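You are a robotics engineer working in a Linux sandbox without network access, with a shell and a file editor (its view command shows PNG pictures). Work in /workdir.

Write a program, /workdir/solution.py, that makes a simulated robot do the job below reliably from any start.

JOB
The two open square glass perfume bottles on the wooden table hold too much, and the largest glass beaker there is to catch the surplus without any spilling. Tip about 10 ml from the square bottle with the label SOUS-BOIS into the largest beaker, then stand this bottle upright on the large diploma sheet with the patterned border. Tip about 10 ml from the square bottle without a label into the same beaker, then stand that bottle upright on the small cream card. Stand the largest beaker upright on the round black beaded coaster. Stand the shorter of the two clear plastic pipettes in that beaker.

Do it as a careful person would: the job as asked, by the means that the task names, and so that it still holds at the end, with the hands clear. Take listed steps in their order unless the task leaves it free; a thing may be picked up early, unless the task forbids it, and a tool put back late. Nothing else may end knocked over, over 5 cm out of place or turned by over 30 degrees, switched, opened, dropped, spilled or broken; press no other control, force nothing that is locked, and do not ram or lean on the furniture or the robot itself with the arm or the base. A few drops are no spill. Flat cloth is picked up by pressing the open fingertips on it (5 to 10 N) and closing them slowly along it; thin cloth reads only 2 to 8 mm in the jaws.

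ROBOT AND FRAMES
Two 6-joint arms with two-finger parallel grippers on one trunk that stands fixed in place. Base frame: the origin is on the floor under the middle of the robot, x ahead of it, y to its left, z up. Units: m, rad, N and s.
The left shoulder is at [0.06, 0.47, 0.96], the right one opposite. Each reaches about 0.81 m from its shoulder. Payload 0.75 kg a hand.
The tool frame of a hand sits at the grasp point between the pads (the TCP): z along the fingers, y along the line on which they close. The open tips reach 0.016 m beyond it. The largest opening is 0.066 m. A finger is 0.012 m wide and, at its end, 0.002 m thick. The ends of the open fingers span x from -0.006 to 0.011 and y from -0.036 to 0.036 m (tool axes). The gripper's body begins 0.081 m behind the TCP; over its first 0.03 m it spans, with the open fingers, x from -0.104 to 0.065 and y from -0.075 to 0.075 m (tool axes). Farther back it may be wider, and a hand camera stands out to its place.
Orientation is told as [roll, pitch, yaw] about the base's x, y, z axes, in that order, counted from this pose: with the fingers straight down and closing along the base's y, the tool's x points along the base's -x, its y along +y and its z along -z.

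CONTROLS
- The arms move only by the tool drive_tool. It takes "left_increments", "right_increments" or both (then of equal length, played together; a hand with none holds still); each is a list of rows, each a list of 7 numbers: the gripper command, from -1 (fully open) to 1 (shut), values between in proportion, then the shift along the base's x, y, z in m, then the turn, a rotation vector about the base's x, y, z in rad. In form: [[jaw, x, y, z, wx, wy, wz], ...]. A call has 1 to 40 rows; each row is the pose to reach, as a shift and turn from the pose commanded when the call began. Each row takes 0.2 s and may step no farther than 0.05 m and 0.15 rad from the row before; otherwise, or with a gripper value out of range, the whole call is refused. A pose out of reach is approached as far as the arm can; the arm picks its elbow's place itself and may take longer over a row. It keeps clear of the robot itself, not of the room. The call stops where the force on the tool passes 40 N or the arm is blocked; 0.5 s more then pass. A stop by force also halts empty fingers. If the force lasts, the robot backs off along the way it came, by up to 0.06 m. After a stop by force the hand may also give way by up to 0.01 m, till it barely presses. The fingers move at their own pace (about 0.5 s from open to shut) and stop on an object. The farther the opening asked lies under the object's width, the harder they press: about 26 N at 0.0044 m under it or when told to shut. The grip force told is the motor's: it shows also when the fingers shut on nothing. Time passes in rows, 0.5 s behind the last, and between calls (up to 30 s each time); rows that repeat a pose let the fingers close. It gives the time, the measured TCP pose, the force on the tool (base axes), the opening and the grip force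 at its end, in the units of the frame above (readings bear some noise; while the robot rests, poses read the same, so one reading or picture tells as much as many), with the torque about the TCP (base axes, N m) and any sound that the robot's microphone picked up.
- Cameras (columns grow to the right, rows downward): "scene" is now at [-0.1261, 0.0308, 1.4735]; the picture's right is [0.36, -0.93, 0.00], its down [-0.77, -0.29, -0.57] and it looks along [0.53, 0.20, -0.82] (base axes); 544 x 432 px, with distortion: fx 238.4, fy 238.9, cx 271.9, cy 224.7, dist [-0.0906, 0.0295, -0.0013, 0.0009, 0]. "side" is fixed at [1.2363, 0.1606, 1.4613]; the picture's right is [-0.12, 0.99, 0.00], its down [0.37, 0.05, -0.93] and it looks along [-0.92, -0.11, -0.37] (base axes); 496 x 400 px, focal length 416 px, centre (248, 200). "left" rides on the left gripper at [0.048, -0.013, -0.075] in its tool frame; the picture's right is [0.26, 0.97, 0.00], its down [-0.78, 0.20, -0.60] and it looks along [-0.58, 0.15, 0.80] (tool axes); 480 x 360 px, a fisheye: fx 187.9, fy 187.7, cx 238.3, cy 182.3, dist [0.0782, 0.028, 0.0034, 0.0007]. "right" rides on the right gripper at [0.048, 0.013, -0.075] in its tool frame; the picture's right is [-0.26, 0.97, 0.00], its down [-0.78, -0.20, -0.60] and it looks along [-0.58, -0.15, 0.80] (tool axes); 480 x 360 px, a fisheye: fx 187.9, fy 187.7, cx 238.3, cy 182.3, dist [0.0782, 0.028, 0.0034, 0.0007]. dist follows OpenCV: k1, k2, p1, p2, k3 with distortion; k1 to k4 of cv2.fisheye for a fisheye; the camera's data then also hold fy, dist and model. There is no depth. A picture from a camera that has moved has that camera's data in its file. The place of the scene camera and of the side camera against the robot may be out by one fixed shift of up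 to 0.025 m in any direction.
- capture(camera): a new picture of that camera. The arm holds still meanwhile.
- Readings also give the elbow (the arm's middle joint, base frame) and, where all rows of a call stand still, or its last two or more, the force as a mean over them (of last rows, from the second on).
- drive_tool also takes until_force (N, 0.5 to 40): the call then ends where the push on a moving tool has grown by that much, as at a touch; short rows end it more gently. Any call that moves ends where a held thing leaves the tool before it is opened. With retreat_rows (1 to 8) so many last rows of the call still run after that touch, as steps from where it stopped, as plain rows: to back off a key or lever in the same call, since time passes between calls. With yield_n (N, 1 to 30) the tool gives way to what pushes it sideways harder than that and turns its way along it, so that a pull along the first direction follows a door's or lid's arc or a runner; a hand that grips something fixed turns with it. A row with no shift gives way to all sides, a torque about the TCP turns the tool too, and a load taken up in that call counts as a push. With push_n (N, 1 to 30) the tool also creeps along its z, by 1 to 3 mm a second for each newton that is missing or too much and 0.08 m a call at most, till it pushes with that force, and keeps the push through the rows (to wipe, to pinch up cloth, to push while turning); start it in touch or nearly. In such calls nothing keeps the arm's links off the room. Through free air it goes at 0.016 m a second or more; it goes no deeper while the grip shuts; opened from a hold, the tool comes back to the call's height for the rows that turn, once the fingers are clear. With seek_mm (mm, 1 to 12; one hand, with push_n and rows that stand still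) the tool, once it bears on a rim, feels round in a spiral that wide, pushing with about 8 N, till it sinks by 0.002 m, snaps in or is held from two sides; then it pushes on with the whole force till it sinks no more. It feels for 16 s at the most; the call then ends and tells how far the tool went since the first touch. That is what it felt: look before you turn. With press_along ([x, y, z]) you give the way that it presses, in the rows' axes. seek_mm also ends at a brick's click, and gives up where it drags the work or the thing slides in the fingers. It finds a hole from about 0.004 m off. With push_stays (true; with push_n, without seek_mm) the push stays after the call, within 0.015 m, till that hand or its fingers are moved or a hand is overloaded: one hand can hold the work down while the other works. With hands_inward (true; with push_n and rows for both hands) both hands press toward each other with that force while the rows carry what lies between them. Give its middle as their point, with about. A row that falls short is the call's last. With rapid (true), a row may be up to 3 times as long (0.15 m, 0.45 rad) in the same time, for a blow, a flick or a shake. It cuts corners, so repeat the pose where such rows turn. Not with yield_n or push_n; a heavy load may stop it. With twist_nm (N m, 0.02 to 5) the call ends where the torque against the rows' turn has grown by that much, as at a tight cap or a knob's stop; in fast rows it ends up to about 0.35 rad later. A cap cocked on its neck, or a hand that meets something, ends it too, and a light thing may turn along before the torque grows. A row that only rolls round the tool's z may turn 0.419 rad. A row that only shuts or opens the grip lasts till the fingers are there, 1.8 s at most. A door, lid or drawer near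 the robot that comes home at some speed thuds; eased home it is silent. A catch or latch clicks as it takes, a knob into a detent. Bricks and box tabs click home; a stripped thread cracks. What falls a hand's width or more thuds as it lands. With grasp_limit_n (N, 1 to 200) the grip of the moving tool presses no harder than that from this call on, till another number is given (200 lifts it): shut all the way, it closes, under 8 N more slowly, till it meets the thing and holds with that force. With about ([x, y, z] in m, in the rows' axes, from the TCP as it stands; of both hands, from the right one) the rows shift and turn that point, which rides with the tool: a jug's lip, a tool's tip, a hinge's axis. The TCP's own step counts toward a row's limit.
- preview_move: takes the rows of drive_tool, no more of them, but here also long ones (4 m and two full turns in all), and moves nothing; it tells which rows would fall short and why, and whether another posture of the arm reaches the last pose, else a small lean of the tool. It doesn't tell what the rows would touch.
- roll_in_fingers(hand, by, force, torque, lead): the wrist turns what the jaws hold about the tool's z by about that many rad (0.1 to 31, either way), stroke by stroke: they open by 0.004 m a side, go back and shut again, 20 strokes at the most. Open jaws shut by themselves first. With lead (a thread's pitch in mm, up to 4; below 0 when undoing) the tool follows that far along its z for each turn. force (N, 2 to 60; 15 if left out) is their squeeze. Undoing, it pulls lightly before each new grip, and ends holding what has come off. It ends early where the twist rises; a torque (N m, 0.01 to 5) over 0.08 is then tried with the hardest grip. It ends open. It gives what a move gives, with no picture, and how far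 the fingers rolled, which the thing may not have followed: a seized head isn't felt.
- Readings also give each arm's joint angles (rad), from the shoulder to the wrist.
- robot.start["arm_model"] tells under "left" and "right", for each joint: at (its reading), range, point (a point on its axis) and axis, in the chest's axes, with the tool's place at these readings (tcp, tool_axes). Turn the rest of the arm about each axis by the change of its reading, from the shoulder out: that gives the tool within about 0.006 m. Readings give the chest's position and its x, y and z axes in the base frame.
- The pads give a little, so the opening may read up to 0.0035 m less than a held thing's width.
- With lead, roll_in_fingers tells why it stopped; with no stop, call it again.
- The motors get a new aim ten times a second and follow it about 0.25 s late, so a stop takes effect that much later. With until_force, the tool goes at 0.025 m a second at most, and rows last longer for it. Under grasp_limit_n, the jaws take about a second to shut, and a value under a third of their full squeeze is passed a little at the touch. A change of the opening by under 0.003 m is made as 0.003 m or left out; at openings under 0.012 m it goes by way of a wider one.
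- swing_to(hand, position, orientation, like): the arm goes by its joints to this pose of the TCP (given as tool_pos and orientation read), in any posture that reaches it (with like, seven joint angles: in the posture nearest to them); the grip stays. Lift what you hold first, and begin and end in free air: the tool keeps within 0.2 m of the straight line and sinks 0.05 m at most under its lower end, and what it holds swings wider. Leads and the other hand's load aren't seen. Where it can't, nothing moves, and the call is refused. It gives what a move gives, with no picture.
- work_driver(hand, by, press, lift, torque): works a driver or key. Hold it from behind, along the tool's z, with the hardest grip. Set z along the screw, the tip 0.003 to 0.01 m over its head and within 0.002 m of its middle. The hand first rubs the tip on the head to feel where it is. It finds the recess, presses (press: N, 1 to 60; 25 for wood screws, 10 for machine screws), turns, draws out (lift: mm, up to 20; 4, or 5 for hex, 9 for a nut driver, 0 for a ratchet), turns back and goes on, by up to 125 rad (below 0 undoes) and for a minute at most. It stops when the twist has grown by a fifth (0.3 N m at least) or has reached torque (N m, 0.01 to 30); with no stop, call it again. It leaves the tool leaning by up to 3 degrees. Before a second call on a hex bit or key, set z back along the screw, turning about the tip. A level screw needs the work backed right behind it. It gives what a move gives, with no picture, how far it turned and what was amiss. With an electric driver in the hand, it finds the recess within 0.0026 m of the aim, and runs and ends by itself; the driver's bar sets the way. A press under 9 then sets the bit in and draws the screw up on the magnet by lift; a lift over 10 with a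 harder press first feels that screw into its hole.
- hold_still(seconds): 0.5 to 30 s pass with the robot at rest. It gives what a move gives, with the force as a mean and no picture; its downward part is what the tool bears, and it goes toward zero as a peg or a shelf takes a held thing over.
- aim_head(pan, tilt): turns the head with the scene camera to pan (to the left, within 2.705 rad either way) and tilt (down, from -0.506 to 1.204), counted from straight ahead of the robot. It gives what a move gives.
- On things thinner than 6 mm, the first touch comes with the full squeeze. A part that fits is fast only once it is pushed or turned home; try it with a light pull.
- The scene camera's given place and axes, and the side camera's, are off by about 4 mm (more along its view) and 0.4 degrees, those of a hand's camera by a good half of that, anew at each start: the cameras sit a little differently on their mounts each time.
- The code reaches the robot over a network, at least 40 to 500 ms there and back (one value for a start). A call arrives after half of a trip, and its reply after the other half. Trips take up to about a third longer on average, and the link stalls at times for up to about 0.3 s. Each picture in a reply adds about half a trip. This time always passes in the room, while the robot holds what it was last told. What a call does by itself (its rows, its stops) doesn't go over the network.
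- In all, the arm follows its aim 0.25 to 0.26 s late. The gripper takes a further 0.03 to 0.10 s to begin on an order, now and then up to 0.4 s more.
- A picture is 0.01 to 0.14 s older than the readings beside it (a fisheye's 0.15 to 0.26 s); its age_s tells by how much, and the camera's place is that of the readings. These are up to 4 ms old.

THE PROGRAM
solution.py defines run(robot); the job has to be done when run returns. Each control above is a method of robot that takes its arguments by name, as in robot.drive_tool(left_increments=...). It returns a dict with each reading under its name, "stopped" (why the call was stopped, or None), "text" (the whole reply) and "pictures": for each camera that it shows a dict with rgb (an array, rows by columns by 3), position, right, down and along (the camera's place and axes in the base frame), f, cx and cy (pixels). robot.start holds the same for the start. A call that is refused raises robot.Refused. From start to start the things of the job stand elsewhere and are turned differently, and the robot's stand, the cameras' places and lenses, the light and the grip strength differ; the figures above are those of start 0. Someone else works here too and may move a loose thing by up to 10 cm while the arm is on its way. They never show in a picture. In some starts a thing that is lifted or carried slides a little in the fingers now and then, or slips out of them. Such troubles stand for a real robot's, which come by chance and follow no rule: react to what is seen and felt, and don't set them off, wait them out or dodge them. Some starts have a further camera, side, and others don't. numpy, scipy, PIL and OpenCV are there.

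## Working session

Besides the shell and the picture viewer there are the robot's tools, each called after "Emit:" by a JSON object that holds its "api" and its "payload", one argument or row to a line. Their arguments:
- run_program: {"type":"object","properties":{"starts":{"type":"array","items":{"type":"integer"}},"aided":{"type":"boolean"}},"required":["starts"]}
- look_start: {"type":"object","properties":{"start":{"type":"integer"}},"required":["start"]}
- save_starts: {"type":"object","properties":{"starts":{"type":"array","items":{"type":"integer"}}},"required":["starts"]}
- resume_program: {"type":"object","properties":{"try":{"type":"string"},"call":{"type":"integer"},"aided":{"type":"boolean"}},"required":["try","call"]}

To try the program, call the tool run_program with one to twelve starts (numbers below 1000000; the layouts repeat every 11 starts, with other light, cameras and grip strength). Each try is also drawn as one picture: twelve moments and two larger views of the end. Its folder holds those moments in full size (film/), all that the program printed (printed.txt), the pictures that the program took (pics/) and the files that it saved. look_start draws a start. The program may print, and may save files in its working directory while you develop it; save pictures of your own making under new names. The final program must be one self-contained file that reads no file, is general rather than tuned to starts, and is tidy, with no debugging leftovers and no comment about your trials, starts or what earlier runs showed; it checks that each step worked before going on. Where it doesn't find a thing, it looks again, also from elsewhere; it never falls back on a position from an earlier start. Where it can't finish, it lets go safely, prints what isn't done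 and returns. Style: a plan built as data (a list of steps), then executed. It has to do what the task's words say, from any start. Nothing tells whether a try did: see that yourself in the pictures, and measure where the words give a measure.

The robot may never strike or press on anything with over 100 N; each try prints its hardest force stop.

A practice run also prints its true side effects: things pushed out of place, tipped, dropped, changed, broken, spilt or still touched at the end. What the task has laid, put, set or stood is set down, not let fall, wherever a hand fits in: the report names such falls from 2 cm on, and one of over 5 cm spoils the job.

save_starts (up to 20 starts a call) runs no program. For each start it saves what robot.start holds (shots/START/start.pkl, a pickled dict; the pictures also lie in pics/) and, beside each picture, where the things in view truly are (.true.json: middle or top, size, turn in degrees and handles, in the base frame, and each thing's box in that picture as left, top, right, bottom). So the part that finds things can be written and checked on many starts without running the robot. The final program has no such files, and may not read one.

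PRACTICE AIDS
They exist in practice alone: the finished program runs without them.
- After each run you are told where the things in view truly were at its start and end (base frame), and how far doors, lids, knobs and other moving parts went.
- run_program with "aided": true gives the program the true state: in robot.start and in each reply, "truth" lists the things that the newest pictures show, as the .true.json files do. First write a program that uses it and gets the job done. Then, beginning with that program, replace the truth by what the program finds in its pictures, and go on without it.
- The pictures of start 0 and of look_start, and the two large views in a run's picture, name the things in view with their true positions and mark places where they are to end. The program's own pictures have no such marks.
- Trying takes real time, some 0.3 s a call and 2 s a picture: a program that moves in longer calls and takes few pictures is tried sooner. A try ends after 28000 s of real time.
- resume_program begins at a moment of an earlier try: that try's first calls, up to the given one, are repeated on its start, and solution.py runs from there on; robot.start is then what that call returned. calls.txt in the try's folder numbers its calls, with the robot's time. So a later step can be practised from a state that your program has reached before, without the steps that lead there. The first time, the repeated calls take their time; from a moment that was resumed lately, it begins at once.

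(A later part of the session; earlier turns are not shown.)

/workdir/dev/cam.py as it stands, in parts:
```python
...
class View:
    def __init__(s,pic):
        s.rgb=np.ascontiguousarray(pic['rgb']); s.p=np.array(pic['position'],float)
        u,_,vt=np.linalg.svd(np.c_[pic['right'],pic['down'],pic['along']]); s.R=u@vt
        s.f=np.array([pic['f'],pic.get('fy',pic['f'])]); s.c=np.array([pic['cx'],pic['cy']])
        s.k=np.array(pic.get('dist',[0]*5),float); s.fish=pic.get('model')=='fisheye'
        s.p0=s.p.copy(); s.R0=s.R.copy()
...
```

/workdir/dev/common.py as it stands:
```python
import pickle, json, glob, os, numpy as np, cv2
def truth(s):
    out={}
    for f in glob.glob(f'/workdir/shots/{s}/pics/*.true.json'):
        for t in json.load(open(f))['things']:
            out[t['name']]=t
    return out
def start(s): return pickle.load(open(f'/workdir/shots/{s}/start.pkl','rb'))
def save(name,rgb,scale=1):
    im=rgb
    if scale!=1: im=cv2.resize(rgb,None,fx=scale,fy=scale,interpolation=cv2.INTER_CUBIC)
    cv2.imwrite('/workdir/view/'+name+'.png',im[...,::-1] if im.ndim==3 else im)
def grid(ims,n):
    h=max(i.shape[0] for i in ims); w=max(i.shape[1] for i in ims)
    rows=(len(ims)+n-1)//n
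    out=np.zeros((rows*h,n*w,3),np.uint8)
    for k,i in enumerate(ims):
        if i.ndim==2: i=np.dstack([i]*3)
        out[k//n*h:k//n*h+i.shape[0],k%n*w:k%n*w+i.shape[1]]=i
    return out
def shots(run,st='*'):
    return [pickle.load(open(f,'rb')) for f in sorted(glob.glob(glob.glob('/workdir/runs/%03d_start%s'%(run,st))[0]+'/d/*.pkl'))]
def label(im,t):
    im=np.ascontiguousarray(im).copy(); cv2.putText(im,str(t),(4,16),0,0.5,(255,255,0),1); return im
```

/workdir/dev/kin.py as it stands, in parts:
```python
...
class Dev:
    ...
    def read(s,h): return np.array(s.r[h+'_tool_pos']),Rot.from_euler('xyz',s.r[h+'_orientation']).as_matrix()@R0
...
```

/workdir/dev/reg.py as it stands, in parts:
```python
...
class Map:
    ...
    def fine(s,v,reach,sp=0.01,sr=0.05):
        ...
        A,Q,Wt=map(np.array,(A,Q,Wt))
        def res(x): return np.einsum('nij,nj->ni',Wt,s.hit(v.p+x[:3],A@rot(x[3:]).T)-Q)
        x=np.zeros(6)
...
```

```bash
mkdir -p /workdir/src; cd /workdir/src; cat > p00_head.py <<'EOF'
"""Decant two perfume bottles into a beaker, then put bottles, beaker and pipette in their places.

The hands first survey the table. Matching the wood grain between their pictures and the head's
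gives the table's height and each arm's joint offsets. Things are then found by fitting their
outlines to several pictures, and the amount poured is read from the level in the held bottle.
"""
import itertools
from dataclasses import dataclass, field, replace

import cv2
import numpy as np
from scipy.optimize import least_squares, minimize
from scipy.spatial.transform import Rotation

HANDS = ("left", "right")
UP = np.array([0.0, 0.0, 1.0])
EOF
cat > p10_geom.py <<'EOF'


# ---------------------------------------------------------------- geometry

def rot(vector):
    return cv2.Rodrigues(np.asarray(vector, float))[0]


def rotvec(matrix):
    return Rotation.from_matrix(matrix).as_rotvec()


def unit(vector):
    return vector / np.linalg.norm(vector, axis=-1, keepdims=True)


def wrap(angle, period=2 * np.pi):
    return (angle + period / 2) % period - period / 2


def heading(angle):
    return np.array([np.cos(angle), np.sin(angle), 0.0])


def bearing(vector):
    return np.arctan2(vector[1], vector[0])


def blur(image, sigma):
    return cv2.GaussianBlur(image, (0, 0), sigma)


@dataclass(frozen=True)
class Pose:
    """A rigid frame: its origin p and its axes as the columns of R."""
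    p: np.ndarray
    R: np.ndarray

    def __matmul__(self, other):
        return Pose(self.p + self.R @ other.p, self.R @ other.R)

    def inverse(self):
        return Pose(-self.R.T @ self.p, self.R.T)

    def apply(self, points):
        return np.asarray(points) @ self.R.T + self.p

    def shifted(self, shift):
        return Pose(self.p + shift, self.R)

    def nudged(self, step):
        """Shifted by step[:3] and turned about its origin by step[3:], in the outer axes."""
        return Pose(self.p + step[:3], rot(step[3:6]) @ self.R)

    def offset_from(self, other):
        return np.r_[self.p - other.p, rotvec(self.R @ other.R.T)]


def small_pose(step):
    return Pose(np.array(step[:3], float), rot(step[3:6]))


def hand_axes(azimuth, pitch, roll=0.0):
    """Tool axes for fingers that point along azimuth, pitch below level, rolled about themselves."""
    along = np.cos(pitch) * heading(azimuth) - np.sin(pitch) * UP
    closing = heading(azimuth + np.pi / 2)
    return np.c_[np.cross(closing, along), closing, along] @ rot([0, 0, roll])
EOF
cat > p30_view.py <<'EOF'


# ---------------------------------------------------------------- pictures and the table's grain

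class View:
    """One picture, its lens and the best known pose of its camera."""

    def __init__(self, picture, camera, joints=None, mount=None, opening=None):
        self.rgb = np.ascontiguousarray(picture["rgb"])
        self.camera, self.joints, self.mount, self.opening = camera, joints, mount, opening
        u, _, vt = np.linalg.svd(np.c_[picture["right"], picture["down"], picture["along"]])
        self.told = self.pose = Pose(np.array(picture["position"], float), u @ vt)
        self.focal = np.array([picture["f"], picture.get("fy", picture["f"])], float)
        self.centre = np.array([picture["cx"], picture["cy"]], float)
        self.dist = [float(k) for k in picture.get("dist", [0] * 5)]
        self.fisheye = picture.get("model") == "fisheye"
        self.light = np.log(self.rgb.astype(np.float32).mean(-1) + 8)

    def pixels(self, local):
        x, y, z = np.moveaxis(local, -1, 0)
        k = self.dist
        if self.fisheye:
            r = np.hypot(x, y) + 1e-9
            t = np.minimum(np.arctan2(r, z), 1.45)
            s = t * t
            gain = t * (1 + s * (k[0] + s * (k[1] + s * (k[2] + s * k[3])))) / r
            x, y = x * gain, y * gain
        else:
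            x, y = x / np.maximum(z, 1e-3), y / np.maximum(z, 1e-3)
            s = np.minimum(x * x + y * y, 4)
            gain = 1 + s * (k[0] + s * (k[1] + s * k[4]))
            x, y = (x * gain + 2 * k[2] * x * y + k[3] * (s + 2 * x * x),
                    y * gain + 2 * k[3] * x * y + k[2] * (s + 2 * y * y))
        return np.stack([x * float(self.focal[0]) + float(self.centre[0]),
                         y * float(self.focal[1]) + float(self.centre[1])], -1)

    def local(self, points):
        points = np.asarray(points)
        return (points - self.pose.p.astype(points.dtype)) @ self.pose.R.astype(points.dtype)

    def project(self, points):
        return self.pixels(self.local(points)).astype(np.float32)

    def footprint(self, points, height):
        """The size on the level plane at this height that one pixel covers at the points."""
        distance = np.linalg.norm(points - self.pose.p.astype(np.float32), axis=-1)
        return distance / float(self.focal[0]) * np.sqrt(distance / max(float(self.pose.p[2] - height), 1e-3))


def sample(image, pixels, method=cv2.INTER_LINEAR):
    """Values of an image at an array of pixel positions, zero outside."""
    flat = np.asarray(pixels, np.float32).reshape(-1, 2)
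    padded = np.pad(flat, ((0, -len(flat) % 512), (0, 0))).reshape(-1, 512, 2)
    values = cv2.remap(image, padded, None, method)
    return values.reshape(-1, *image.shape[2:])[:len(flat)].reshape(pixels.shape[:-1] + image.shape[2:])


def level_grid(low, high, z, step):
    x, y = np.meshgrid(np.arange(low[0], high[0], step), np.arange(low[1], high[1], step), indexing="ij")
    return np.stack([x, y, np.full_like(x, z)], -1).astype(np.float32)


def hit_level(pose, rays, z):
    """Where rays, given in a camera's axes, meet the level plane at height z."""
    rays = rays @ pose.R.T
    return pose.p[:2] + rays[..., :2] * (z - pose.p[2]) / np.minimum(rays[..., 2:], -1e-3)


class GrainMap:
    """The pattern of the table's top as seen from above, against which cameras are located."""
    STEP, HALF = 0.002, 12

    def __init__(self, low, high, z, views):
        self.z, self.grid = z, level_grid(low, high, z, self.STEP / 2)
        total = weights = np.zeros(self.grid.shape[:2], np.float32)
        for view in views:
            grain, seen, footprint = self.grain(view, 0.8)
            weight = seen / np.maximum(footprint * 500, 0.5) ** 2
            total, weights = total + weight * grain, weights + weight
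        self.pattern = blur(total / (weights + 1e-6), 0.9)[::2, ::2]
        self.known = weights[::2, ::2] > 0

    def grain(self, view, fine):
        rgb = view.rgb.astype(np.float32)
        usable = np.uint8((rgb[..., 0] > 70) & (rgb[..., 0] > 0.9 * rgb[..., 2]) & (rgb.min(-1) < 245))
        usable = cv2.morphologyEx(usable, cv2.MORPH_CLOSE, np.ones((3, 3), np.uint8))
        usable = cv2.erode(usable, np.ones((5, 5), np.uint8), borderValue=0)
        pixels, footprint = view.project(self.grid), view.footprint(self.grid, self.z)
        seen = np.float32(sample(usable, pixels, cv2.INTER_NEAREST) * (footprint < 0.008))
        light = sample(view.light, pixels, cv2.INTER_CUBIC)
        detail = blur((light - blur(light * seen, 5) / (blur(seen, 5) + 1e-4)) * seen, fine)
        contrast = np.sqrt(blur(detail ** 2, 7) / (blur(seen, 7) + 1e-4) + 0.008 ** 2)
        return np.tanh(0.7 * detail / contrast) * seen, seen, footprint

    def correlate(self, view, reach, stride):
        """For patches of the view: their rays, their places, and the match at each shift."""
        grain, seen, _ = self.grain(view, 1.2)
        grain, half, size = grain[::2, ::2], self.HALF, 2 * self.HALF + 1
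        cover = cv2.blur(seen[::2, ::2] * self.known, (size, size))
        pattern = np.pad(self.pattern, reach)
        energy = cv2.boxFilter(pattern ** 2, -1, (size, size), normalize=False) + 10
        places, scores = [], []
        for i, j in itertools.product(*(range(half, n - half, stride) for n in grain.shape)):
            if cover[i, j] > 0.7:
                patch = grain[i - half:i + half + 1, j - half:j + half + 1]
                window = pattern[i - half:i + half + 2 * reach + 1, j - half:j + half + 2 * reach + 1]
                norm = energy[i:i + 2 * reach + 1, j:j + 2 * reach + 1] * (np.sum(patch ** 2) + 1)
                scores.append(cv2.matchTemplate(window, patch, cv2.TM_CCORR) / np.sqrt(norm))
                places.append(self.grid[2 * i, 2 * j])
        places = np.array(places, float).reshape(-1, 3)
        return view.local(places), places[:, :2], scores

    def search_turn(self, view, reach=40):
        """Turn the view's camera, by up to 10 degrees about each axis, to where most patches agree."""
        rays, places, scores = self.correlate(view, reach, 18)
        steps = np.radians(np.arange(-10, 10.1, 2 / 3))
        turns = Rotation.from_rotvec(list(itertools.product(steps, steps, steps[::2]))).as_matrix() @ view.pose.R
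        votes = np.zeros(len(turns))
        for ray, place, score in zip(rays, places, scores):
            score = cv2.dilate(np.maximum(score, 0) ** 2, np.ones((3, 3), np.uint8))
            shift = (hit_level(Pose(view.pose.p, np.eye(3)), turns @ ray, self.z) - place) / self.STEP
            i, j = np.clip(np.rint(shift).astype(int) + reach + 1, 0, 2 * reach + 2).T
            votes += np.pad(score - score.mean(), 1)[i, j]
        if len(rays):
            view.pose = Pose(view.pose.p, turns[votes.argmax()])

    def matches(self, view, reach):
        """Rays of the view, the places on the map that they show, and a weight matrix for each."""
        found = []
        for ray, place, score in zip(*self.correlate(view, reach, 10)):
            i, j = np.unravel_index(score.argmax(), score.shape)
            if score[i, j] < 0.35 or min(i, j) < 1 or max(i, j) >= 2 * reach:
                continue
            n = score[i - 1:i + 2, j - 1:j + 2].astype(float)
            mixed = (n[0, 2] + n[2, 0] - n[0, 0] - n[2, 2]) / 4
            bend = np.array([[2 * n[1, 1] - n[0, 1] - n[2, 1], mixed], [mixed, 2 * n[1, 1] - n[1, 0] - n[1, 2]]])
            if bend[0, 0] > 0 and np.linalg.det(bend) > 0.005 * np.trace(bend):
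                peak = np.clip(np.linalg.solve(bend, [n[2, 1] - n[0, 1], n[1, 2] - n[1, 0]]) / 2, -1, 1)
                weight = np.linalg.cholesky(bend * n[1, 1] / (1.1 - n[1, 1])).T / 0.0005
                found.append((ray, place + (peak + [i - reach, j - reach]) * self.STEP, weight))
        return [np.array(column) for column in zip(*found)] if len(found) >= 8 else None

    def locate(self, view, reach, shift, turn):
        """Refine the view's pose, believed good to shift and turn; gives the matches that agree."""
        matched = self.matches(view, reach)
        if matched is None:
            return None
        rays, places, weights = matched

        def misfit(step):
            return np.einsum("nij,nj->ni", weights, hit_level(view.pose.nudged(step), rays, self.z) - places)

        step = robust_fit(misfit, np.repeat([shift, turn], 3), (2 * reach, reach, 3, 2, 1, 1))
        agree = np.linalg.norm(misfit(step), axis=1) < 1.5
        if agree.sum() < max(15, 0.3 * len(rays)):
            return None
        view.pose = view.pose.nudged(step)
        return rays[agree], places[agree], weights[agree]


def robust_fit(misfit, spread, scales):
    """Gauss-Newton from zero with a prior of this spread; rows beyond each round's scale fade out."""
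    x = np.zeros(len(spread))
    for scale in scales:
        rows = misfit(x)
        slope = np.stack([misfit(x + step) - rows for step in np.diag(spread * 1e-3)], -1) * 1e3
        weight = 1 / (1 + np.sum(rows ** 2, 1) / scale ** 2)
        slope, rows = (slope * weight[:, None, None]).reshape(-1, len(x)), (rows * weight[:, None]).ravel()
        x = x - spread * np.linalg.solve(slope.T @ slope + np.eye(len(x)), slope.T @ rows + x / spread)
    return x
EOF
cat > p20_arm.py <<'EOF'


# ---------------------------------------------------------------- arms

FINGERS_DOWN = np.diag([-1.0, 1.0, -1.0])


class Kinematics:
    """A six-joint arm with a spherical wrist, with the offsets of its joints and of its camera."""

    def __init__(self, start, hand):
        model = start["arm_model"][hand]
        used = [i for i, axis in enumerate(model["axis"]) if np.any(axis)]
        point, axis, at = (np.array(model[key], float)[used] for key in ("point", "axis", "at"))
        upper, fore, tool = point[2] - point[1], point[4] - point[2], np.array(model["tcp"]) - point[4]
        self.shoulder = point[1] + start["chest position"]
        self.upper, self.fore, self.tool = (np.linalg.norm(link) for link in (upper, fore, tool))
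        self.sign = np.sign([axis[0] @ UP, 1, 1, axis[3] @ fore, 1, axis[5] @ tool])
        self.crook = np.arctan2(upper @ heading(self.sign[0] * at[0]), upper[2]) - at[1]
        self.low, self.high = np.sort(np.array(model["range"])[used] * self.sign[:, None]).T
        self.offsets, self.mount_error = np.zeros(6), np.zeros(6)

    def chain(self, q):
        """The elbow's place and the tool's pose at the true joint angles q."""
        waist, lean = rot(q[0] * UP), q[1] + self.crook
        elbow = self.shoulder + waist @ [self.upper * np.sin(lean), 0, self.upper * np.cos(lean)]
        forearm = waist @ rot([0, q[1] + q[2], 0])
        axes = forearm @ rot(q[3] * UP) @ rot([0, q[4], 0]) @ rot(q[5] * UP)
        return elbow, Pose(elbow + self.fore * forearm[:, 2] + self.tool * axes[:, 2], axes)

    def forward(self, q):
        return self.chain(q)[1]

    def inverse(self, pose):
        """The joint angles with the elbow up and the wrist bent forward, or None out of reach."""
        wrist = pose.p - self.tool * pose.R[:, 2] - self.shoulder
        cosine = (wrist @ wrist - self.upper ** 2 - self.fore ** 2) / (2 * self.upper * self.fore)
        if abs(cosine) >= 1:
            return None
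        bend, waist = np.arccos(cosine), bearing(wrist)
        lean = (np.arctan2(np.hypot(wrist[0], wrist[1]), wrist[2])
                - np.arctan2(self.fore * np.sin(bend), self.upper + self.fore * cosine))
        m = (rot(waist * UP) @ rot([0, lean + bend, 0])).T @ pose.R
        return np.array([waist, lean - self.crook, bend + self.crook, np.arctan2(m[1, 2], m[0, 2]),
                         np.arccos(np.clip(m[2, 2], -1, 1)), np.arctan2(m[2, 1], -m[2, 0])])

    def camera(self, view, errors=None):
        """The pose of the hand's camera at the readings that came with a view."""
        errors = np.r_[self.offsets, self.mount_error] if errors is None else errors
        return self.forward(view.joints + errors[:6]) @ small_pose(errors[6:]) @ view.mount


def told_pose(reply, hand):
    axes = Rotation.from_euler("xyz", reply[hand + "_orientation"]).as_matrix() @ FINGERS_DOWN
    return Pose(np.array(reply[hand + "_tool_pos"], float), axes)
EOF
cat > p35_calib.py <<'EOF'


def calibrate(arms, head, views, low, high, z):
    """Fit the table's height, the head camera's pose and both arms' errors to the hands' views."""
    spread = np.r_[0.03, [0.015] * 3, [0.007] * 3,
                   np.tile([0.025, 0.008, 0.01, 0.05, 0.05, 0.05] + [0.0023] * 3 + [0.004] * 3, 2)]
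    grain, matched = GrainMap(low, high, z, [head]), []
    for view in views:
        grain.search_turn(view)
        if grain.locate(view, 6, 0.015, 0.03):
            matches = grain.locate(view, 3, 0.005, 0.01)
            if matches:
                rays, places, weights = matches
                seen = head.local(np.c_[places, np.full(len(places), z)])
                matched.append((view, rays, seen, weights * min(1, 6 / np.sqrt(len(rays)))))

    def errors(x, hand):
        return x[7:].reshape(2, 12)[HANDS.index(hand)]

    def misfit(x):
        rows, head_pose = [], head.told.nudged(x[1:7])
        for view, rays, seen, weights in matched:
            pose = arms[view.camera].camera(view, errors(x, view.camera))
            apart = hit_level(pose, rays, z + x[0]) - hit_level(head_pose, seen, z + x[0])
            rows.append(np.einsum("nij,nj->ni", weights, apart))
        return np.concatenate(rows)

    if any(sum(entry[0].camera == hand for entry in matched) < 3 for hand in HANDS):
        return None
    x = robust_fit(misfit, spread, (100, 30, 10, 3, 1.5, 1, 1))
    head.pose = head.told.nudged(x[1:7])
    for hand, arm in arms.items():
        arm.offsets, arm.mount_error = np.split(errors(x, hand), 2)
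    for view in views:
        view.pose = arms[view.camera].camera(view)
    grain = GrainMap(low, high, z + x[0], [head])
    located = [view for view in views if grain.locate(view, 3, 0.001, 0.002)]
    return GrainMap(low, high, z + x[0], [head] + located)
EOF
cat > ../dev/build.py <<'EOF'
import glob,sys
src=''.join(open(f).read() for f in sorted(glob.glob('/workdir/src/p*.py')))
open('/workdir/dev/sol.py','w').write(src)
EOF
cd ../dev; python3 build.py; cat > ds.py <<'EOF'
from common import *
import sol
from sol import *
np.set_printoptions(precision=2,suppress=True,linewidth=200)
def mkview(s,arms):
    h=s['cam']
    if h not in HANDS: return View(s['pic'],h)
    tp=told_pose(s['r'],h); v=View(s['pic'],h,arms[h].inverse(tp),None,s['r'][h+'_finger_gap']); v.mount=tp.inverse()@v.told
    return v
def arms_of(st): return {h:Kinematics(start(st%11),h) for h in HANDS}
EOF
cat > t_cal.py <<'EOF'
from ds import *
import sys,time
for st in map(int,sys.argv[1:]):
    S=shots(5,st); T=truth(st); c=np.array(T['scent test card']['centre']); lo,hi=c[:2]+[-0.22,-0.25],c[:2]+[0.25,0.52]
    for sel in (range(19),[0,2,4,6,13,17],[1,3,5,7,14,18]):
        arms=arms_of(st); head=mkview(S[0],arms); V=[mkview(S[2+19*k+i],arms) for k in (0,1) for i in sel]
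        t=time.time(); g=calibrate(arms,head,V,lo,hi,0.95)
        print(st,len(sel),'%.1fs'%(time.time()-t),'z %.4f'%g.z,'head',head.pose.offset_from(head.told)*1000)
        for h in HANDS: print('   ',arms[h].offsets*1000,arms[h].mount_error*1000, 'res',np.array([v.pose.offset_from(arms[h].camera(v)) for v in V if v.camera==h]).std(0)*1000)
        if len(sel)==19:
            pickle.dump((arms,head,V,g.z),open(f'cache/cal5_{st}.pkl','wb')); full=arms; VV=V
        else:
            print('    tcp diff',[np.sqrt(np.mean([(arms[h].forward(v.joints+arms[h].offsets).offset_from(full[h].forward(v.joints+full[h].offsets)))**2 for v in VV if v.camera==h],0))*1000 for h in HANDS])
EOF
export OMP_NUM_THREADS=1 OPENBLAS_NUM_THREADS=1; (python3 t_cal.py 0 1 >/tmp/a &  python3 t_cal.py 6 8 >/tmp/b; wait); cat /tmp/a /tmp/b
```

```text
0 19 122.6s z 0.9393 head [18.33 -0.9  -5.75  1.42  4.35  8.88]
    [-18.15   1.86   0.07  83.28   4.47 -46.62] [-0.48  2.94 -0.11 -4.3   0.79 -0.3 ] res [0.29 0.49 0.45 1.67 1.18 1.33]
    [ 10.38   6.18  -9.71   1.08 -28.93   9.94] [-2.33  2.71  3.85 -1.25 -2.68  0.07] res [0.55 0.38 0.46 1.32 1.25 1.82]
0 6 38.0s z 0.9377 head [19.16 -3.52 -7.21  3.34  3.34 12.53]
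    [-16.02   4.01  -1.27  85.35   3.16 -46.88] [ 0.05  2.96  0.31 -4.58 -1.12 -0.3 ] res [0.29 0.24 0.42 1.   1.1  1.27]
    [  9.06  18.38 -24.71   1.33 -25.93   5.51] [-1.9   1.93  2.67 -2.44 -2.96  0.03] res [1.07 0.6  0.81 0.72 1.69 1.39]
    tcp diff [array([1.14, 0.82, 0.29, 1.59, 1.27, 2.43]), array([2.26, 2.05, 1.21, 1.7 , 2.15, 2.26])]
0 6 54.8s z 0.9379 head [15.5  -1.52 -4.59  0.87  4.1   5.99]
    [-19.48  -0.88   2.05  82.33   2.21 -47.13] [-1.57  2.69  0.6  -6.18  4.32 -0.3 ] res [0.45 0.54 0.68 0.87 0.88 0.78]
    [ 10.61  -6.51   2.37  -3.58 -27.75  15.51] [-1.26  2.78  5.81 -1.19 -4.85  0.1 ] res [0.93 0.35 0.48 1.01 1.04 1.76]
    tcp diff [array([0.56, 0.54, 0.54, 2.21, 2.16, 1.64]), array([1.54, 3.17, 2.16, 1.88, 1.64, 4.84])]
1 19 165.9s z 0.9403 head [21.43 -9.57 -8.44  8.41 -1.17 -0.03]
    [ 31.29  -1.93  -4.43 -61.06  33.32  20.05] [-1.    0.59  2.23 -0.28 -4.26  0.13] res [0.63 0.5  0.29 1.39 1.09 0.98]
    [ 20.5    1.24  -2.43 -31.69 -13.92 -19.01] [-1.01 -0.33  1.39 -5.18  0.47 -0.12] res [0.31 0.36 0.33 0.78 0.9  0.7 ]
1 6 55.0s z 0.9410 head [21.11 -8.97 -8.47  7.66 -1.18  0.28]
    [ 31.37  -4.28  -1.5  -62.43  32.45  20.09] [-0.93  0.27  1.85 -2.29 -4.58  0.13] res [0.57 0.23 0.13 0.59 0.9  0.54]
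    [ 22.53   0.24  -1.81 -32.93 -13.72 -18.29] [-1.3  -0.37  1.04 -5.91  0.99 -0.12] res [0.25 0.35 0.34 0.6  0.97 0.76]
    tcp diff [array([0.51, 0.34, 0.2 , 0.99, 0.9 , 0.42]), array([0.7 , 0.28, 0.18, 0.78, 0.65, 1.37])]
1 6 51.4s z 0.9402 head [ 19.98 -10.19  -8.83   8.38  -2.67   0.16]
    [ 30.25  -1.75  -5.65 -60.64  33.82  18.14] [-1.12  0.74  2.39  0.21 -4.32  0.12] res [0.52 0.44 0.22 1.45 1.2  1.21]
    [ 19.72  -2.52   1.59 -32.11 -15.19 -20.13] [-0.86 -0.25  1.14 -4.96  0.73 -0.13] res [0.39 0.23 0.31 0.31 0.69 0.29]
    tcp diff [array([0.31, 0.34, 0.35, 0.98, 0.49, 0.65]), array([0.52, 0.82, 0.34, 0.38, 1.38, 0.45])]
6 19 126.7s z 0.9412 head [ 2.06  7.69 -4.99 -6.28  2.82  1.11]
    [ 14.5   -2.95   0.96 -34.14  44.02 -21.06] [-1.08  3.81 -0.71  2.73 -6.11 -0.13] res [0.68 0.38 0.55 2.11 1.74 2.31]
    [ -9.83  -0.64   5.03  28.52  33.56 -76.27] [ 2.28  0.25 -3.71 -0.42  1.99 -0.48] res [0.71 0.54 0.5  1.26 1.44 1.52]
6 6 52.6s z 0.9401 head [ 5.86  9.33 -7.65 -8.25  5.61  4.2 ]
    [ 18.7  -17.58  17.36 -40.39  40.27 -22.72] [-0.63  2.99  2.99  1.24 -4.51 -0.15] res [1.32 0.64 0.33 1.77 1.1  3.87]
    [ -6.47   4.16   3.39  30.32  31.43 -77.83] [ 0.63  0.04 -2.46 -0.68  2.99 -0.5 ] res [0.33 0.34 0.36 0.98 1.17 0.69]
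    tcp diff [array([1.55, 3.31, 1.69, 5.63, 4.14, 4.5 ]), array([0.55, 2.22, 1.38, 0.8 , 1.6 , 5.02])]
6 6 52.0s z 0.9431 head [ 3.29  8.31 -6.43 -8.13  0.59 -2.  ]
    [  7.91   6.54 -10.65 -28.53  44.39 -25.9 ] [-1.18  4.9  -2.63  5.48 -6.25 -0.16] res [0.69 0.69 0.6  1.92 1.99 2.07]
    [-11.56   1.15  -2.07  28.6   40.44 -76.95] [ 2.35  0.22 -5.17  1.54  2.96 -0.49] res [0.45 0.64 0.88 1.45 2.96 1.98]
    tcp diff [array([0.74, 3.53, 0.68, 1.71, 3.93, 1.69]), array([0.46, 0.68, 1.34, 0.91, 1.01, 2.43])]
8 19 148.6s z 0.9397 head [-21.91   0.58   2.65  -0.49   1.85 -17.66]
    [-18.82  -1.56  -0.7    3.69 -18.81  73.63] [-0.56 -3.9  -1.02  1.84 -4.69  0.47] res [0.53 1.09 0.72 2.25 1.72 3.17]
    [ -4.21   2.32  -0.36 -36.18  55.86   6.45] [-1.65 -0.5  -5.61 -3.   -3.45  0.04] res [1.05 0.8  0.94 2.11 2.08 2.77]
8 6 52.2s z 0.9367 head [-19.57   3.77   2.31  -3.62   3.51 -16.78]
    [-12.74 -13.48  14.1    2.59 -24.98  77.63] [-0.35 -3.28  3.   -0.08 -3.64  0.5 ] res [0.43 0.37 0.67 1.94 2.15 2.93]
    [ -4.79  17.56 -17.33 -38.25  61.12   4.88] [-1.65 -0.52 -6.47 -2.29 -2.1   0.03] res [0.86 0.62 0.91 0.94 1.88 2.71]
    tcp diff [array([1.24, 3.51, 1.46, 1.92, 2.38, 2.96]), array([2.43, 2.46, 1.86, 4.09, 0.89, 1.86])]
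8 6 40.9s z 0.9382 head [-27.31  -1.35   1.86   0.89  -4.03 -16.3 ]
    [-17.01  -2.42  -4.23   3.98 -14.8   75.53] [-0.68 -4.28  0.78  3.27 -5.55  0.49] res [0.55 0.84 1.02 1.86 0.8  2.53]
    [ -4.78   3.17  -3.68 -39.57  58.27   5.06] [ 0.75  1.2  -6.54  0.42 -6.56  0.04] res [1.87 1.19 1.41 1.96 2.63 3.71]
    tcp diff [array([0.5 , 0.91, 1.37, 0.42, 1.34, 1.92]), array([0.73, 0.47, 0.69, 2.06, 3.23, 0.93])]
```

```bash
cd /workdir; ls; ls src dev runs cache view | head -120; wc -l src/*.py dev/*.py
```

```text
dev
pics
runs
shots
solution.py
src
start0
view
dev:
__pycache__
build.py
cache
cam.py
common.py
ds.py
kin.py
reg.py
sol.py
t_cal.py
t_fric.py
t_model.py
t_reg.py
t_reg2.py

runs:
002_start0
003_start0
004_start0
005_start0
005_start1
005_start6
005_start8

src:
p00_head.py
p10_geom.py
p20_arm.py
p30_view.py
p35_calib.py

view:
a.png
b.png
c.png
g.png
   16 src/p00_head.py
   67 src/p10_geom.py
   55 src/p20_arm.py
  170 src/p30_view.py
   38 src/p35_calib.py
    3 dev/build.py
   27 dev/cam.py
   24 dev/common.py
   10 dev/ds.py
   66 dev/kin.py
   75 dev/reg.py
  346 dev/sol.py
   13 dev/t_cal.py
   14 dev/t_fric.py
   36 dev/t_model.py
   17 dev/t_reg.py
   15 dev/t_reg2.py
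  992 totalls: cannot access 'cache': No such file or directory
```

```bash
cd /workdir; cat src/p00_head.py src/p10_geom.py src/p20_arm.py
```

```text
"""Decant two perfume bottles into a beaker, then put bottles, beaker and pipette in their places.

The hands first survey the table. Matching the wood grain between their pictures and the head's
gives the table's height and each arm's joint offsets. Things are then found by fitting their
outlines to several pictures, and the amount poured is read from the level in the held bottle.
"""
import itertools
from dataclasses import dataclass, field, replace

import cv2
import numpy as np
from scipy.optimize import least_squares, minimize
from scipy.spatial.transform import Rotation

HANDS = ("left", "right")
UP = np.array([0.0, 0.0, 1.0])


# ---------------------------------------------------------------- geometry

def rot(vector):
    return cv2.Rodrigues(np.asarray(vector, float))[0]


def rotvec(matrix):
    return Rotation.from_matrix(matrix).as_rotvec()


def unit(vector):
    return vector / np.linalg.norm(vector, axis=-1, keepdims=True)


def wrap(angle, period=2 * np.pi):
    return (angle + period / 2) % period - period / 2


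def heading(angle):
    return np.array([np.cos(angle), np.sin(angle), 0.0])


def bearing(vector):
    return np.arctan2(vector[1], vector[0])


def blur(image, sigma):
    return cv2.GaussianBlur(image, (0, 0), sigma)


@dataclass(frozen=True)
class Pose:
    """A rigid frame: its origin p and its axes as the columns of R."""
    p: np.ndarray
    R: np.ndarray

    def __matmul__(self, other):
        return Pose(self.p + self.R @ other.p, self.R @ other.R)

    def inverse(self):
        return Pose(-self.R.T @ self.p, self.R.T)

    def apply(self, points):
        return np.asarray(points) @ self.R.T + self.p

    def shifted(self, shift):
        return Pose(self.p + shift, self.R)

    def nudged(self, step):
        """Shifted by step[:3] and turned about its origin by step[3:], in the outer axes."""
        return Pose(self.p + step[:3], rot(step[3:6]) @ self.R)

    def offset_from(self, other):
        return np.r_[self.p - other.p, rotvec(self.R @ other.R.T)]


def small_pose(step):
    return Pose(np.array(step[:3], float), rot(step[3:6]))


def hand_axes(azimuth, pitch, roll=0.0):
    """Tool axes for fingers that point along azimuth, pitch below level, rolled about themselves."""
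    along = np.cos(pitch) * heading(azimuth) - np.sin(pitch) * UP
    closing = heading(azimuth + np.pi / 2)
    return np.c_[np.cross(closing, along), closing, along] @ rot([0, 0, roll])


# ---------------------------------------------------------------- arms

FINGERS_DOWN = np.diag([-1.0, 1.0, -1.0])


class Kinematics:
    """A six-joint arm with a spherical wrist, with the offsets of its joints and of its camera."""

    def __init__(self, start, hand):
        model = start["arm_model"][hand]
        used = [i for i, axis in enumerate(model["axis"]) if np.any(axis)]
        point, axis, at = (np.array(model[key], float)[used] for key in ("point", "axis", "at"))
        upper, fore, tool = point[2] - point[1], point[4] - point[2], np.array(model["tcp"]) - point[4]
        self.shoulder = point[1] + start["chest position"]
        self.upper, self.fore, self.tool = (np.linalg.norm(link) for link in (upper, fore, tool))
        self.sign = np.sign([axis[0] @ UP, 1, 1, axis[3] @ fore, 1, axis[5] @ tool])
        self.crook = np.arctan2(upper @ heading(self.sign[0] * at[0]), upper[2]) - at[1]
        self.low, self.high = np.sort(np.array(model["range"])[used] * self.sign[:, None]).T
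        self.offsets, self.mount_error = np.zeros(6), np.zeros(6)

    def chain(self, q):
        """The elbow's place and the tool's pose at the true joint angles q."""
        waist, lean = rot(q[0] * UP), q[1] + self.crook
        elbow = self.shoulder + waist @ [self.upper * np.sin(lean), 0, self.upper * np.cos(lean)]
        forearm = waist @ rot([0, q[1] + q[2], 0])
        axes = forearm @ rot(q[3] * UP) @ rot([0, q[4], 0]) @ rot(q[5] * UP)
        return elbow, Pose(elbow + self.fore * forearm[:, 2] + self.tool * axes[:, 2], axes)

    def forward(self, q):
        return self.chain(q)[1]

    def inverse(self, pose):
        """The joint angles with the elbow up and the wrist bent forward, or None out of reach."""
        wrist = pose.p - self.tool * pose.R[:, 2] - self.shoulder
        cosine = (wrist @ wrist - self.upper ** 2 - self.fore ** 2) / (2 * self.upper * self.fore)
        if abs(cosine) >= 1:
            return None
        bend, waist = np.arccos(cosine), bearing(wrist)
        lean = (np.arctan2(np.hypot(wrist[0], wrist[1]), wrist[2])
                - np.arctan2(self.fore * np.sin(bend), self.upper + self.fore * cosine))
        m = (rot(waist * UP) @ rot([0, lean + bend, 0])).T @ pose.R
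        return np.array([waist, lean - self.crook, bend + self.crook, np.arctan2(m[1, 2], m[0, 2]),
                         np.arccos(np.clip(m[2, 2], -1, 1)), np.arctan2(m[2, 1], -m[2, 0])])

    def camera(self, view, errors=None):
        """The pose of the hand's camera at the readings that came with a view."""
        errors = np.r_[self.offsets, self.mount_error] if errors is None else errors
        return self.forward(view.joints + errors[:6]) @ small_pose(errors[6:]) @ view.mount


def told_pose(reply, hand):
    axes = Rotation.from_euler("xyz", reply[hand + "_orientation"]).as_matrix() @ FINGERS_DOWN
    return Pose(np.array(reply[hand + "_tool_pos"], float), axes)
```

```bash
cd /workdir; cat src/p30_view.py src/p35_calib.py
```

```text
# ---------------------------------------------------------------- pictures and the table's grain

class View:
    """One picture, its lens and the best known pose of its camera."""

    def __init__(self, picture, camera, joints=None, mount=None, opening=None):
        self.rgb = np.ascontiguousarray(picture["rgb"])
        self.camera, self.joints, self.mount, self.opening = camera, joints, mount, opening
        u, _, vt = np.linalg.svd(np.c_[picture["right"], picture["down"], picture["along"]])
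        self.told = self.pose = Pose(np.array(picture["position"], float), u @ vt)
        self.focal = np.array([picture["f"], picture.get("fy", picture["f"])], float)
        self.centre = np.array([picture["cx"], picture["cy"]], float)
        self.dist = [float(k) for k in picture.get("dist", [0] * 5)]
        self.fisheye = picture.get("model") == "fisheye"
        self.light = np.log(self.rgb.astype(np.float32).mean(-1) + 8)

    def pixels(self, local):
        x, y, z = np.moveaxis(local, -1, 0)
        k = self.dist
        if self.fisheye:
            r = np.hypot(x, y) + 1e-9
            t = np.minimum(np.arctan2(r, z), 1.45)
            s = t * t
            gain = t * (1 + s * (k[0] + s * (k[1] + s * (k[2] + s * k[3])))) / r
            x, y = x * gain, y * gain
        else:
            x, y = x / np.maximum(z, 1e-3), y / np.maximum(z, 1e-3)
            s = np.minimum(x * x + y * y, 4)
            gain = 1 + s * (k[0] + s * (k[1] + s * k[4]))
            x, y = (x * gain + 2 * k[2] * x * y + k[3] * (s + 2 * x * x),
                    y * gain + 2 * k[3] * x * y + k[2] * (s + 2 * y * y))
        return np.stack([x * float(self.focal[0]) + float(self.centre[0]),
                         y * float(self.focal[1]) + float(self.centre[1])], -1)

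    def local(self, points):
        points = np.asarray(points)
        return (points - self.pose.p.astype(points.dtype)) @ self.pose.R.astype(points.dtype)

    def project(self, points):
        return self.pixels(self.local(points)).astype(np.float32)

    def footprint(self, points, height):
        """The size on the level plane at this height that one pixel covers at the points."""
        distance = np.linalg.norm(points - self.pose.p.astype(np.float32), axis=-1)
        return distance / float(self.focal[0]) * np.sqrt(distance / max(float(self.pose.p[2] - height), 1e-3))


def sample(image, pixels, method=cv2.INTER_LINEAR):
    """Values of an image at an array of pixel positions, zero outside."""
    flat = np.asarray(pixels, np.float32).reshape(-1, 2)
    padded = np.pad(flat, ((0, -len(flat) % 512), (0, 0))).reshape(-1, 512, 2)
    values = cv2.remap(image, padded, None, method)
    return values.reshape(-1, *image.shape[2:])[:len(flat)].reshape(pixels.shape[:-1] + image.shape[2:])


def level_grid(low, high, z, step):
    x, y = np.meshgrid(np.arange(low[0], high[0], step), np.arange(low[1], high[1], step), indexing="ij")
    return np.stack([x, y, np.full_like(x, z)], -1).astype(np.float32)


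def hit_level(pose, rays, z):
    """Where rays, given in a camera's axes, meet the level plane at height z."""
    rays = rays @ pose.R.T
    return pose.p[:2] + rays[..., :2] * (z - pose.p[2]) / np.minimum(rays[..., 2:], -1e-3)


class GrainMap:
    """The pattern of the table's top as seen from above, against which cameras are located."""
    STEP, HALF = 0.002, 12

    def __init__(self, low, high, z, views):
        self.z, self.grid = z, level_grid(low, high, z, self.STEP / 2)
        total = weights = np.zeros(self.grid.shape[:2], np.float32)
        for view in views:
            grain, seen, footprint = self.grain(view, 0.8)
            weight = seen / np.maximum(footprint * 500, 0.5) ** 2
            total, weights = total + weight * grain, weights + weight
        self.pattern = blur(total / (weights + 1e-6), 0.9)[::2, ::2]
        self.known = weights[::2, ::2] > 0

    def grain(self, view, fine):
        rgb = view.rgb.astype(np.float32)
        usable = np.uint8((rgb[..., 0] > 70) & (rgb[..., 0] > 0.9 * rgb[..., 2]) & (rgb.min(-1) < 245))
        usable = cv2.morphologyEx(usable, cv2.MORPH_CLOSE, np.ones((3, 3), np.uint8))
        usable = cv2.erode(usable, np.ones((5, 5), np.uint8), borderValue=0)
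        pixels, footprint = view.project(self.grid), view.footprint(self.grid, self.z)
        seen = np.float32(sample(usable, pixels, cv2.INTER_NEAREST) * (footprint < 0.008))
        light = sample(view.light, pixels, cv2.INTER_CUBIC)
        detail = blur((light - blur(light * seen, 5) / (blur(seen, 5) + 1e-4)) * seen, fine)
        contrast = np.sqrt(blur(detail ** 2, 7) / (blur(seen, 7) + 1e-4) + 0.008 ** 2)
        return np.tanh(0.7 * detail / contrast) * seen, seen, footprint

    def correlate(self, view, reach, stride):
        """For patches of the view: their rays, their places, and the match at each shift."""
        grain, seen, _ = self.grain(view, 1.2)
        grain, half, size = grain[::2, ::2], self.HALF, 2 * self.HALF + 1
        cover = cv2.blur(seen[::2, ::2] * self.known, (size, size))
        pattern = np.pad(self.pattern, reach)
        energy = cv2.boxFilter(pattern ** 2, -1, (size, size), normalize=False) + 10
        places, scores = [], []
        for i, j in itertools.product(*(range(half, n - half, stride) for n in grain.shape)):
            if cover[i, j] > 0.7:
                patch = grain[i - half:i + half + 1, j - half:j + half + 1]
                window = pattern[i - half:i + half + 2 * reach + 1, j - half:j + half + 2 * reach + 1]
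                norm = energy[i:i + 2 * reach + 1, j:j + 2 * reach + 1] * (np.sum(patch ** 2) + 1)
                scores.append(cv2.matchTemplate(window, patch, cv2.TM_CCORR) / np.sqrt(norm))
                places.append(self.grid[2 * i, 2 * j])
        places = np.array(places, float).reshape(-1, 3)
        return view.local(places), places[:, :2], scores

    def search_turn(self, view, reach=40):
        """Turn the view's camera, by up to 10 degrees about each axis, to where most patches agree."""
        rays, places, scores = self.correlate(view, reach, 18)
        steps = np.radians(np.arange(-10, 10.1, 2 / 3))
        turns = Rotation.from_rotvec(list(itertools.product(steps, steps, steps[::2]))).as_matrix() @ view.pose.R
        votes = np.zeros(len(turns))
        for ray, place, score in zip(rays, places, scores):
            score = cv2.dilate(np.maximum(score, 0) ** 2, np.ones((3, 3), np.uint8))
            shift = (hit_level(Pose(view.pose.p, np.eye(3)), turns @ ray, self.z) - place) / self.STEP
            i, j = np.clip(np.rint(shift).astype(int) + reach + 1, 0, 2 * reach + 2).T
            votes += np.pad(score - score.mean(), 1)[i, j]
        if len(rays):
            view.pose = Pose(view.pose.p, turns[votes.argmax()])

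    def matches(self, view, reach):
        """Rays of the view, the places on the map that they show, and a weight matrix for each."""
        found = []
        for ray, place, score in zip(*self.correlate(view, reach, 10)):
            i, j = np.unravel_index(score.argmax(), score.shape)
            if score[i, j] < 0.35 or min(i, j) < 1 or max(i, j) >= 2 * reach:
                continue
            n = score[i - 1:i + 2, j - 1:j + 2].astype(float)
            mixed = (n[0, 2] + n[2, 0] - n[0, 0] - n[2, 2]) / 4
            bend = np.array([[2 * n[1, 1] - n[0, 1] - n[2, 1], mixed], [mixed, 2 * n[1, 1] - n[1, 0] - n[1, 2]]])
            if bend[0, 0] > 0 and np.linalg.det(bend) > 0.005 * np.trace(bend):
                peak = np.clip(np.linalg.solve(bend, [n[2, 1] - n[0, 1], n[1, 2] - n[1, 0]]) / 2, -1, 1)
                weight = np.linalg.cholesky(bend * n[1, 1] / (1.1 - n[1, 1])).T / 0.0005
                found.append((ray, place + (peak + [i - reach, j - reach]) * self.STEP, weight))
        return [np.array(column) for column in zip(*found)] if len(found) >= 8 else None

    def locate(self, view, reach, shift, turn):
        """Refine the view's pose, believed good to shift and turn; gives the matches that agree."""
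        matched = self.matches(view, reach)
        if matched is None:
            return None
        rays, places, weights = matched

        def misfit(step):
            return np.einsum("nij,nj->ni", weights, hit_level(view.pose.nudged(step), rays, self.z) - places)

        step = robust_fit(misfit, np.repeat([shift, turn], 3), (2 * reach, reach, 3, 2, 1, 1))
        agree = np.linalg.norm(misfit(step), axis=1) < 1.5
        if agree.sum() < max(15, 0.3 * len(rays)):
            return None
        view.pose = view.pose.nudged(step)
        return rays[agree], places[agree], weights[agree]


def robust_fit(misfit, spread, scales):
    """Gauss-Newton from zero with a prior of this spread; rows beyond each round's scale fade out."""
    x = np.zeros(len(spread))
    for scale in scales:
        rows = misfit(x)
        slope = np.stack([misfit(x + step) - rows for step in np.diag(spread * 1e-3)], -1) * 1e3
        weight = 1 / (1 + np.sum(rows ** 2, 1) / scale ** 2)
        slope, rows = (slope * weight[:, None, None]).reshape(-1, len(x)), (rows * weight[:, None]).ravel()
        x = x - spread * np.linalg.solve(slope.T @ slope + np.eye(len(x)), slope.T @ rows + x / spread)
    return x


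def calibrate(arms, head, views, low, high, z):
    """Fit the table's height, the head camera's pose and both arms' errors to the hands' views."""
    spread = np.r_[0.03, [0.015] * 3, [0.007] * 3,
                   np.tile([0.025, 0.008, 0.01, 0.05, 0.05, 0.05] + [0.0023] * 3 + [0.004] * 3, 2)]
    grain, matched = GrainMap(low, high, z, [head]), []
    for view in views:
        grain.search_turn(view)
        if grain.locate(view, 6, 0.015, 0.03):
            matches = grain.locate(view, 3, 0.005, 0.01)
            if matches:
                rays, places, weights = matches
                seen = head.local(np.c_[places, np.full(len(places), z)])
                matched.append((view, rays, seen, weights * min(1, 6 / np.sqrt(len(rays)))))

    def errors(x, hand):
        return x[7:].reshape(2, 12)[HANDS.index(hand)]

    def misfit(x):
        rows, head_pose = [], head.told.nudged(x[1:7])
        for view, rays, seen, weights in matched:
            pose = arms[view.camera].camera(view, errors(x, view.camera))
            apart = hit_level(pose, rays, z + x[0]) - hit_level(head_pose, seen, z + x[0])
            rows.append(np.einsum("nij,nj->ni", weights, apart))
        return np.concatenate(rows)

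    if any(sum(entry[0].camera == hand for entry in matched) < 3 for hand in HANDS):
        return None
    x = robust_fit(misfit, spread, (100, 30, 10, 3, 1.5, 1, 1))
    head.pose = head.told.nudged(x[1:7])
    for hand, arm in arms.items():
        arm.offsets, arm.mount_error = np.split(errors(x, hand), 2)
    for view in views:
        view.pose = arms[view.camera].camera(view)
    grain = GrainMap(low, high, z + x[0], [head])
    located = [view for view in views if grain.locate(view, 3, 0.001, 0.002)]
    return GrainMap(low, high, z + x[0], [head] + located)
```

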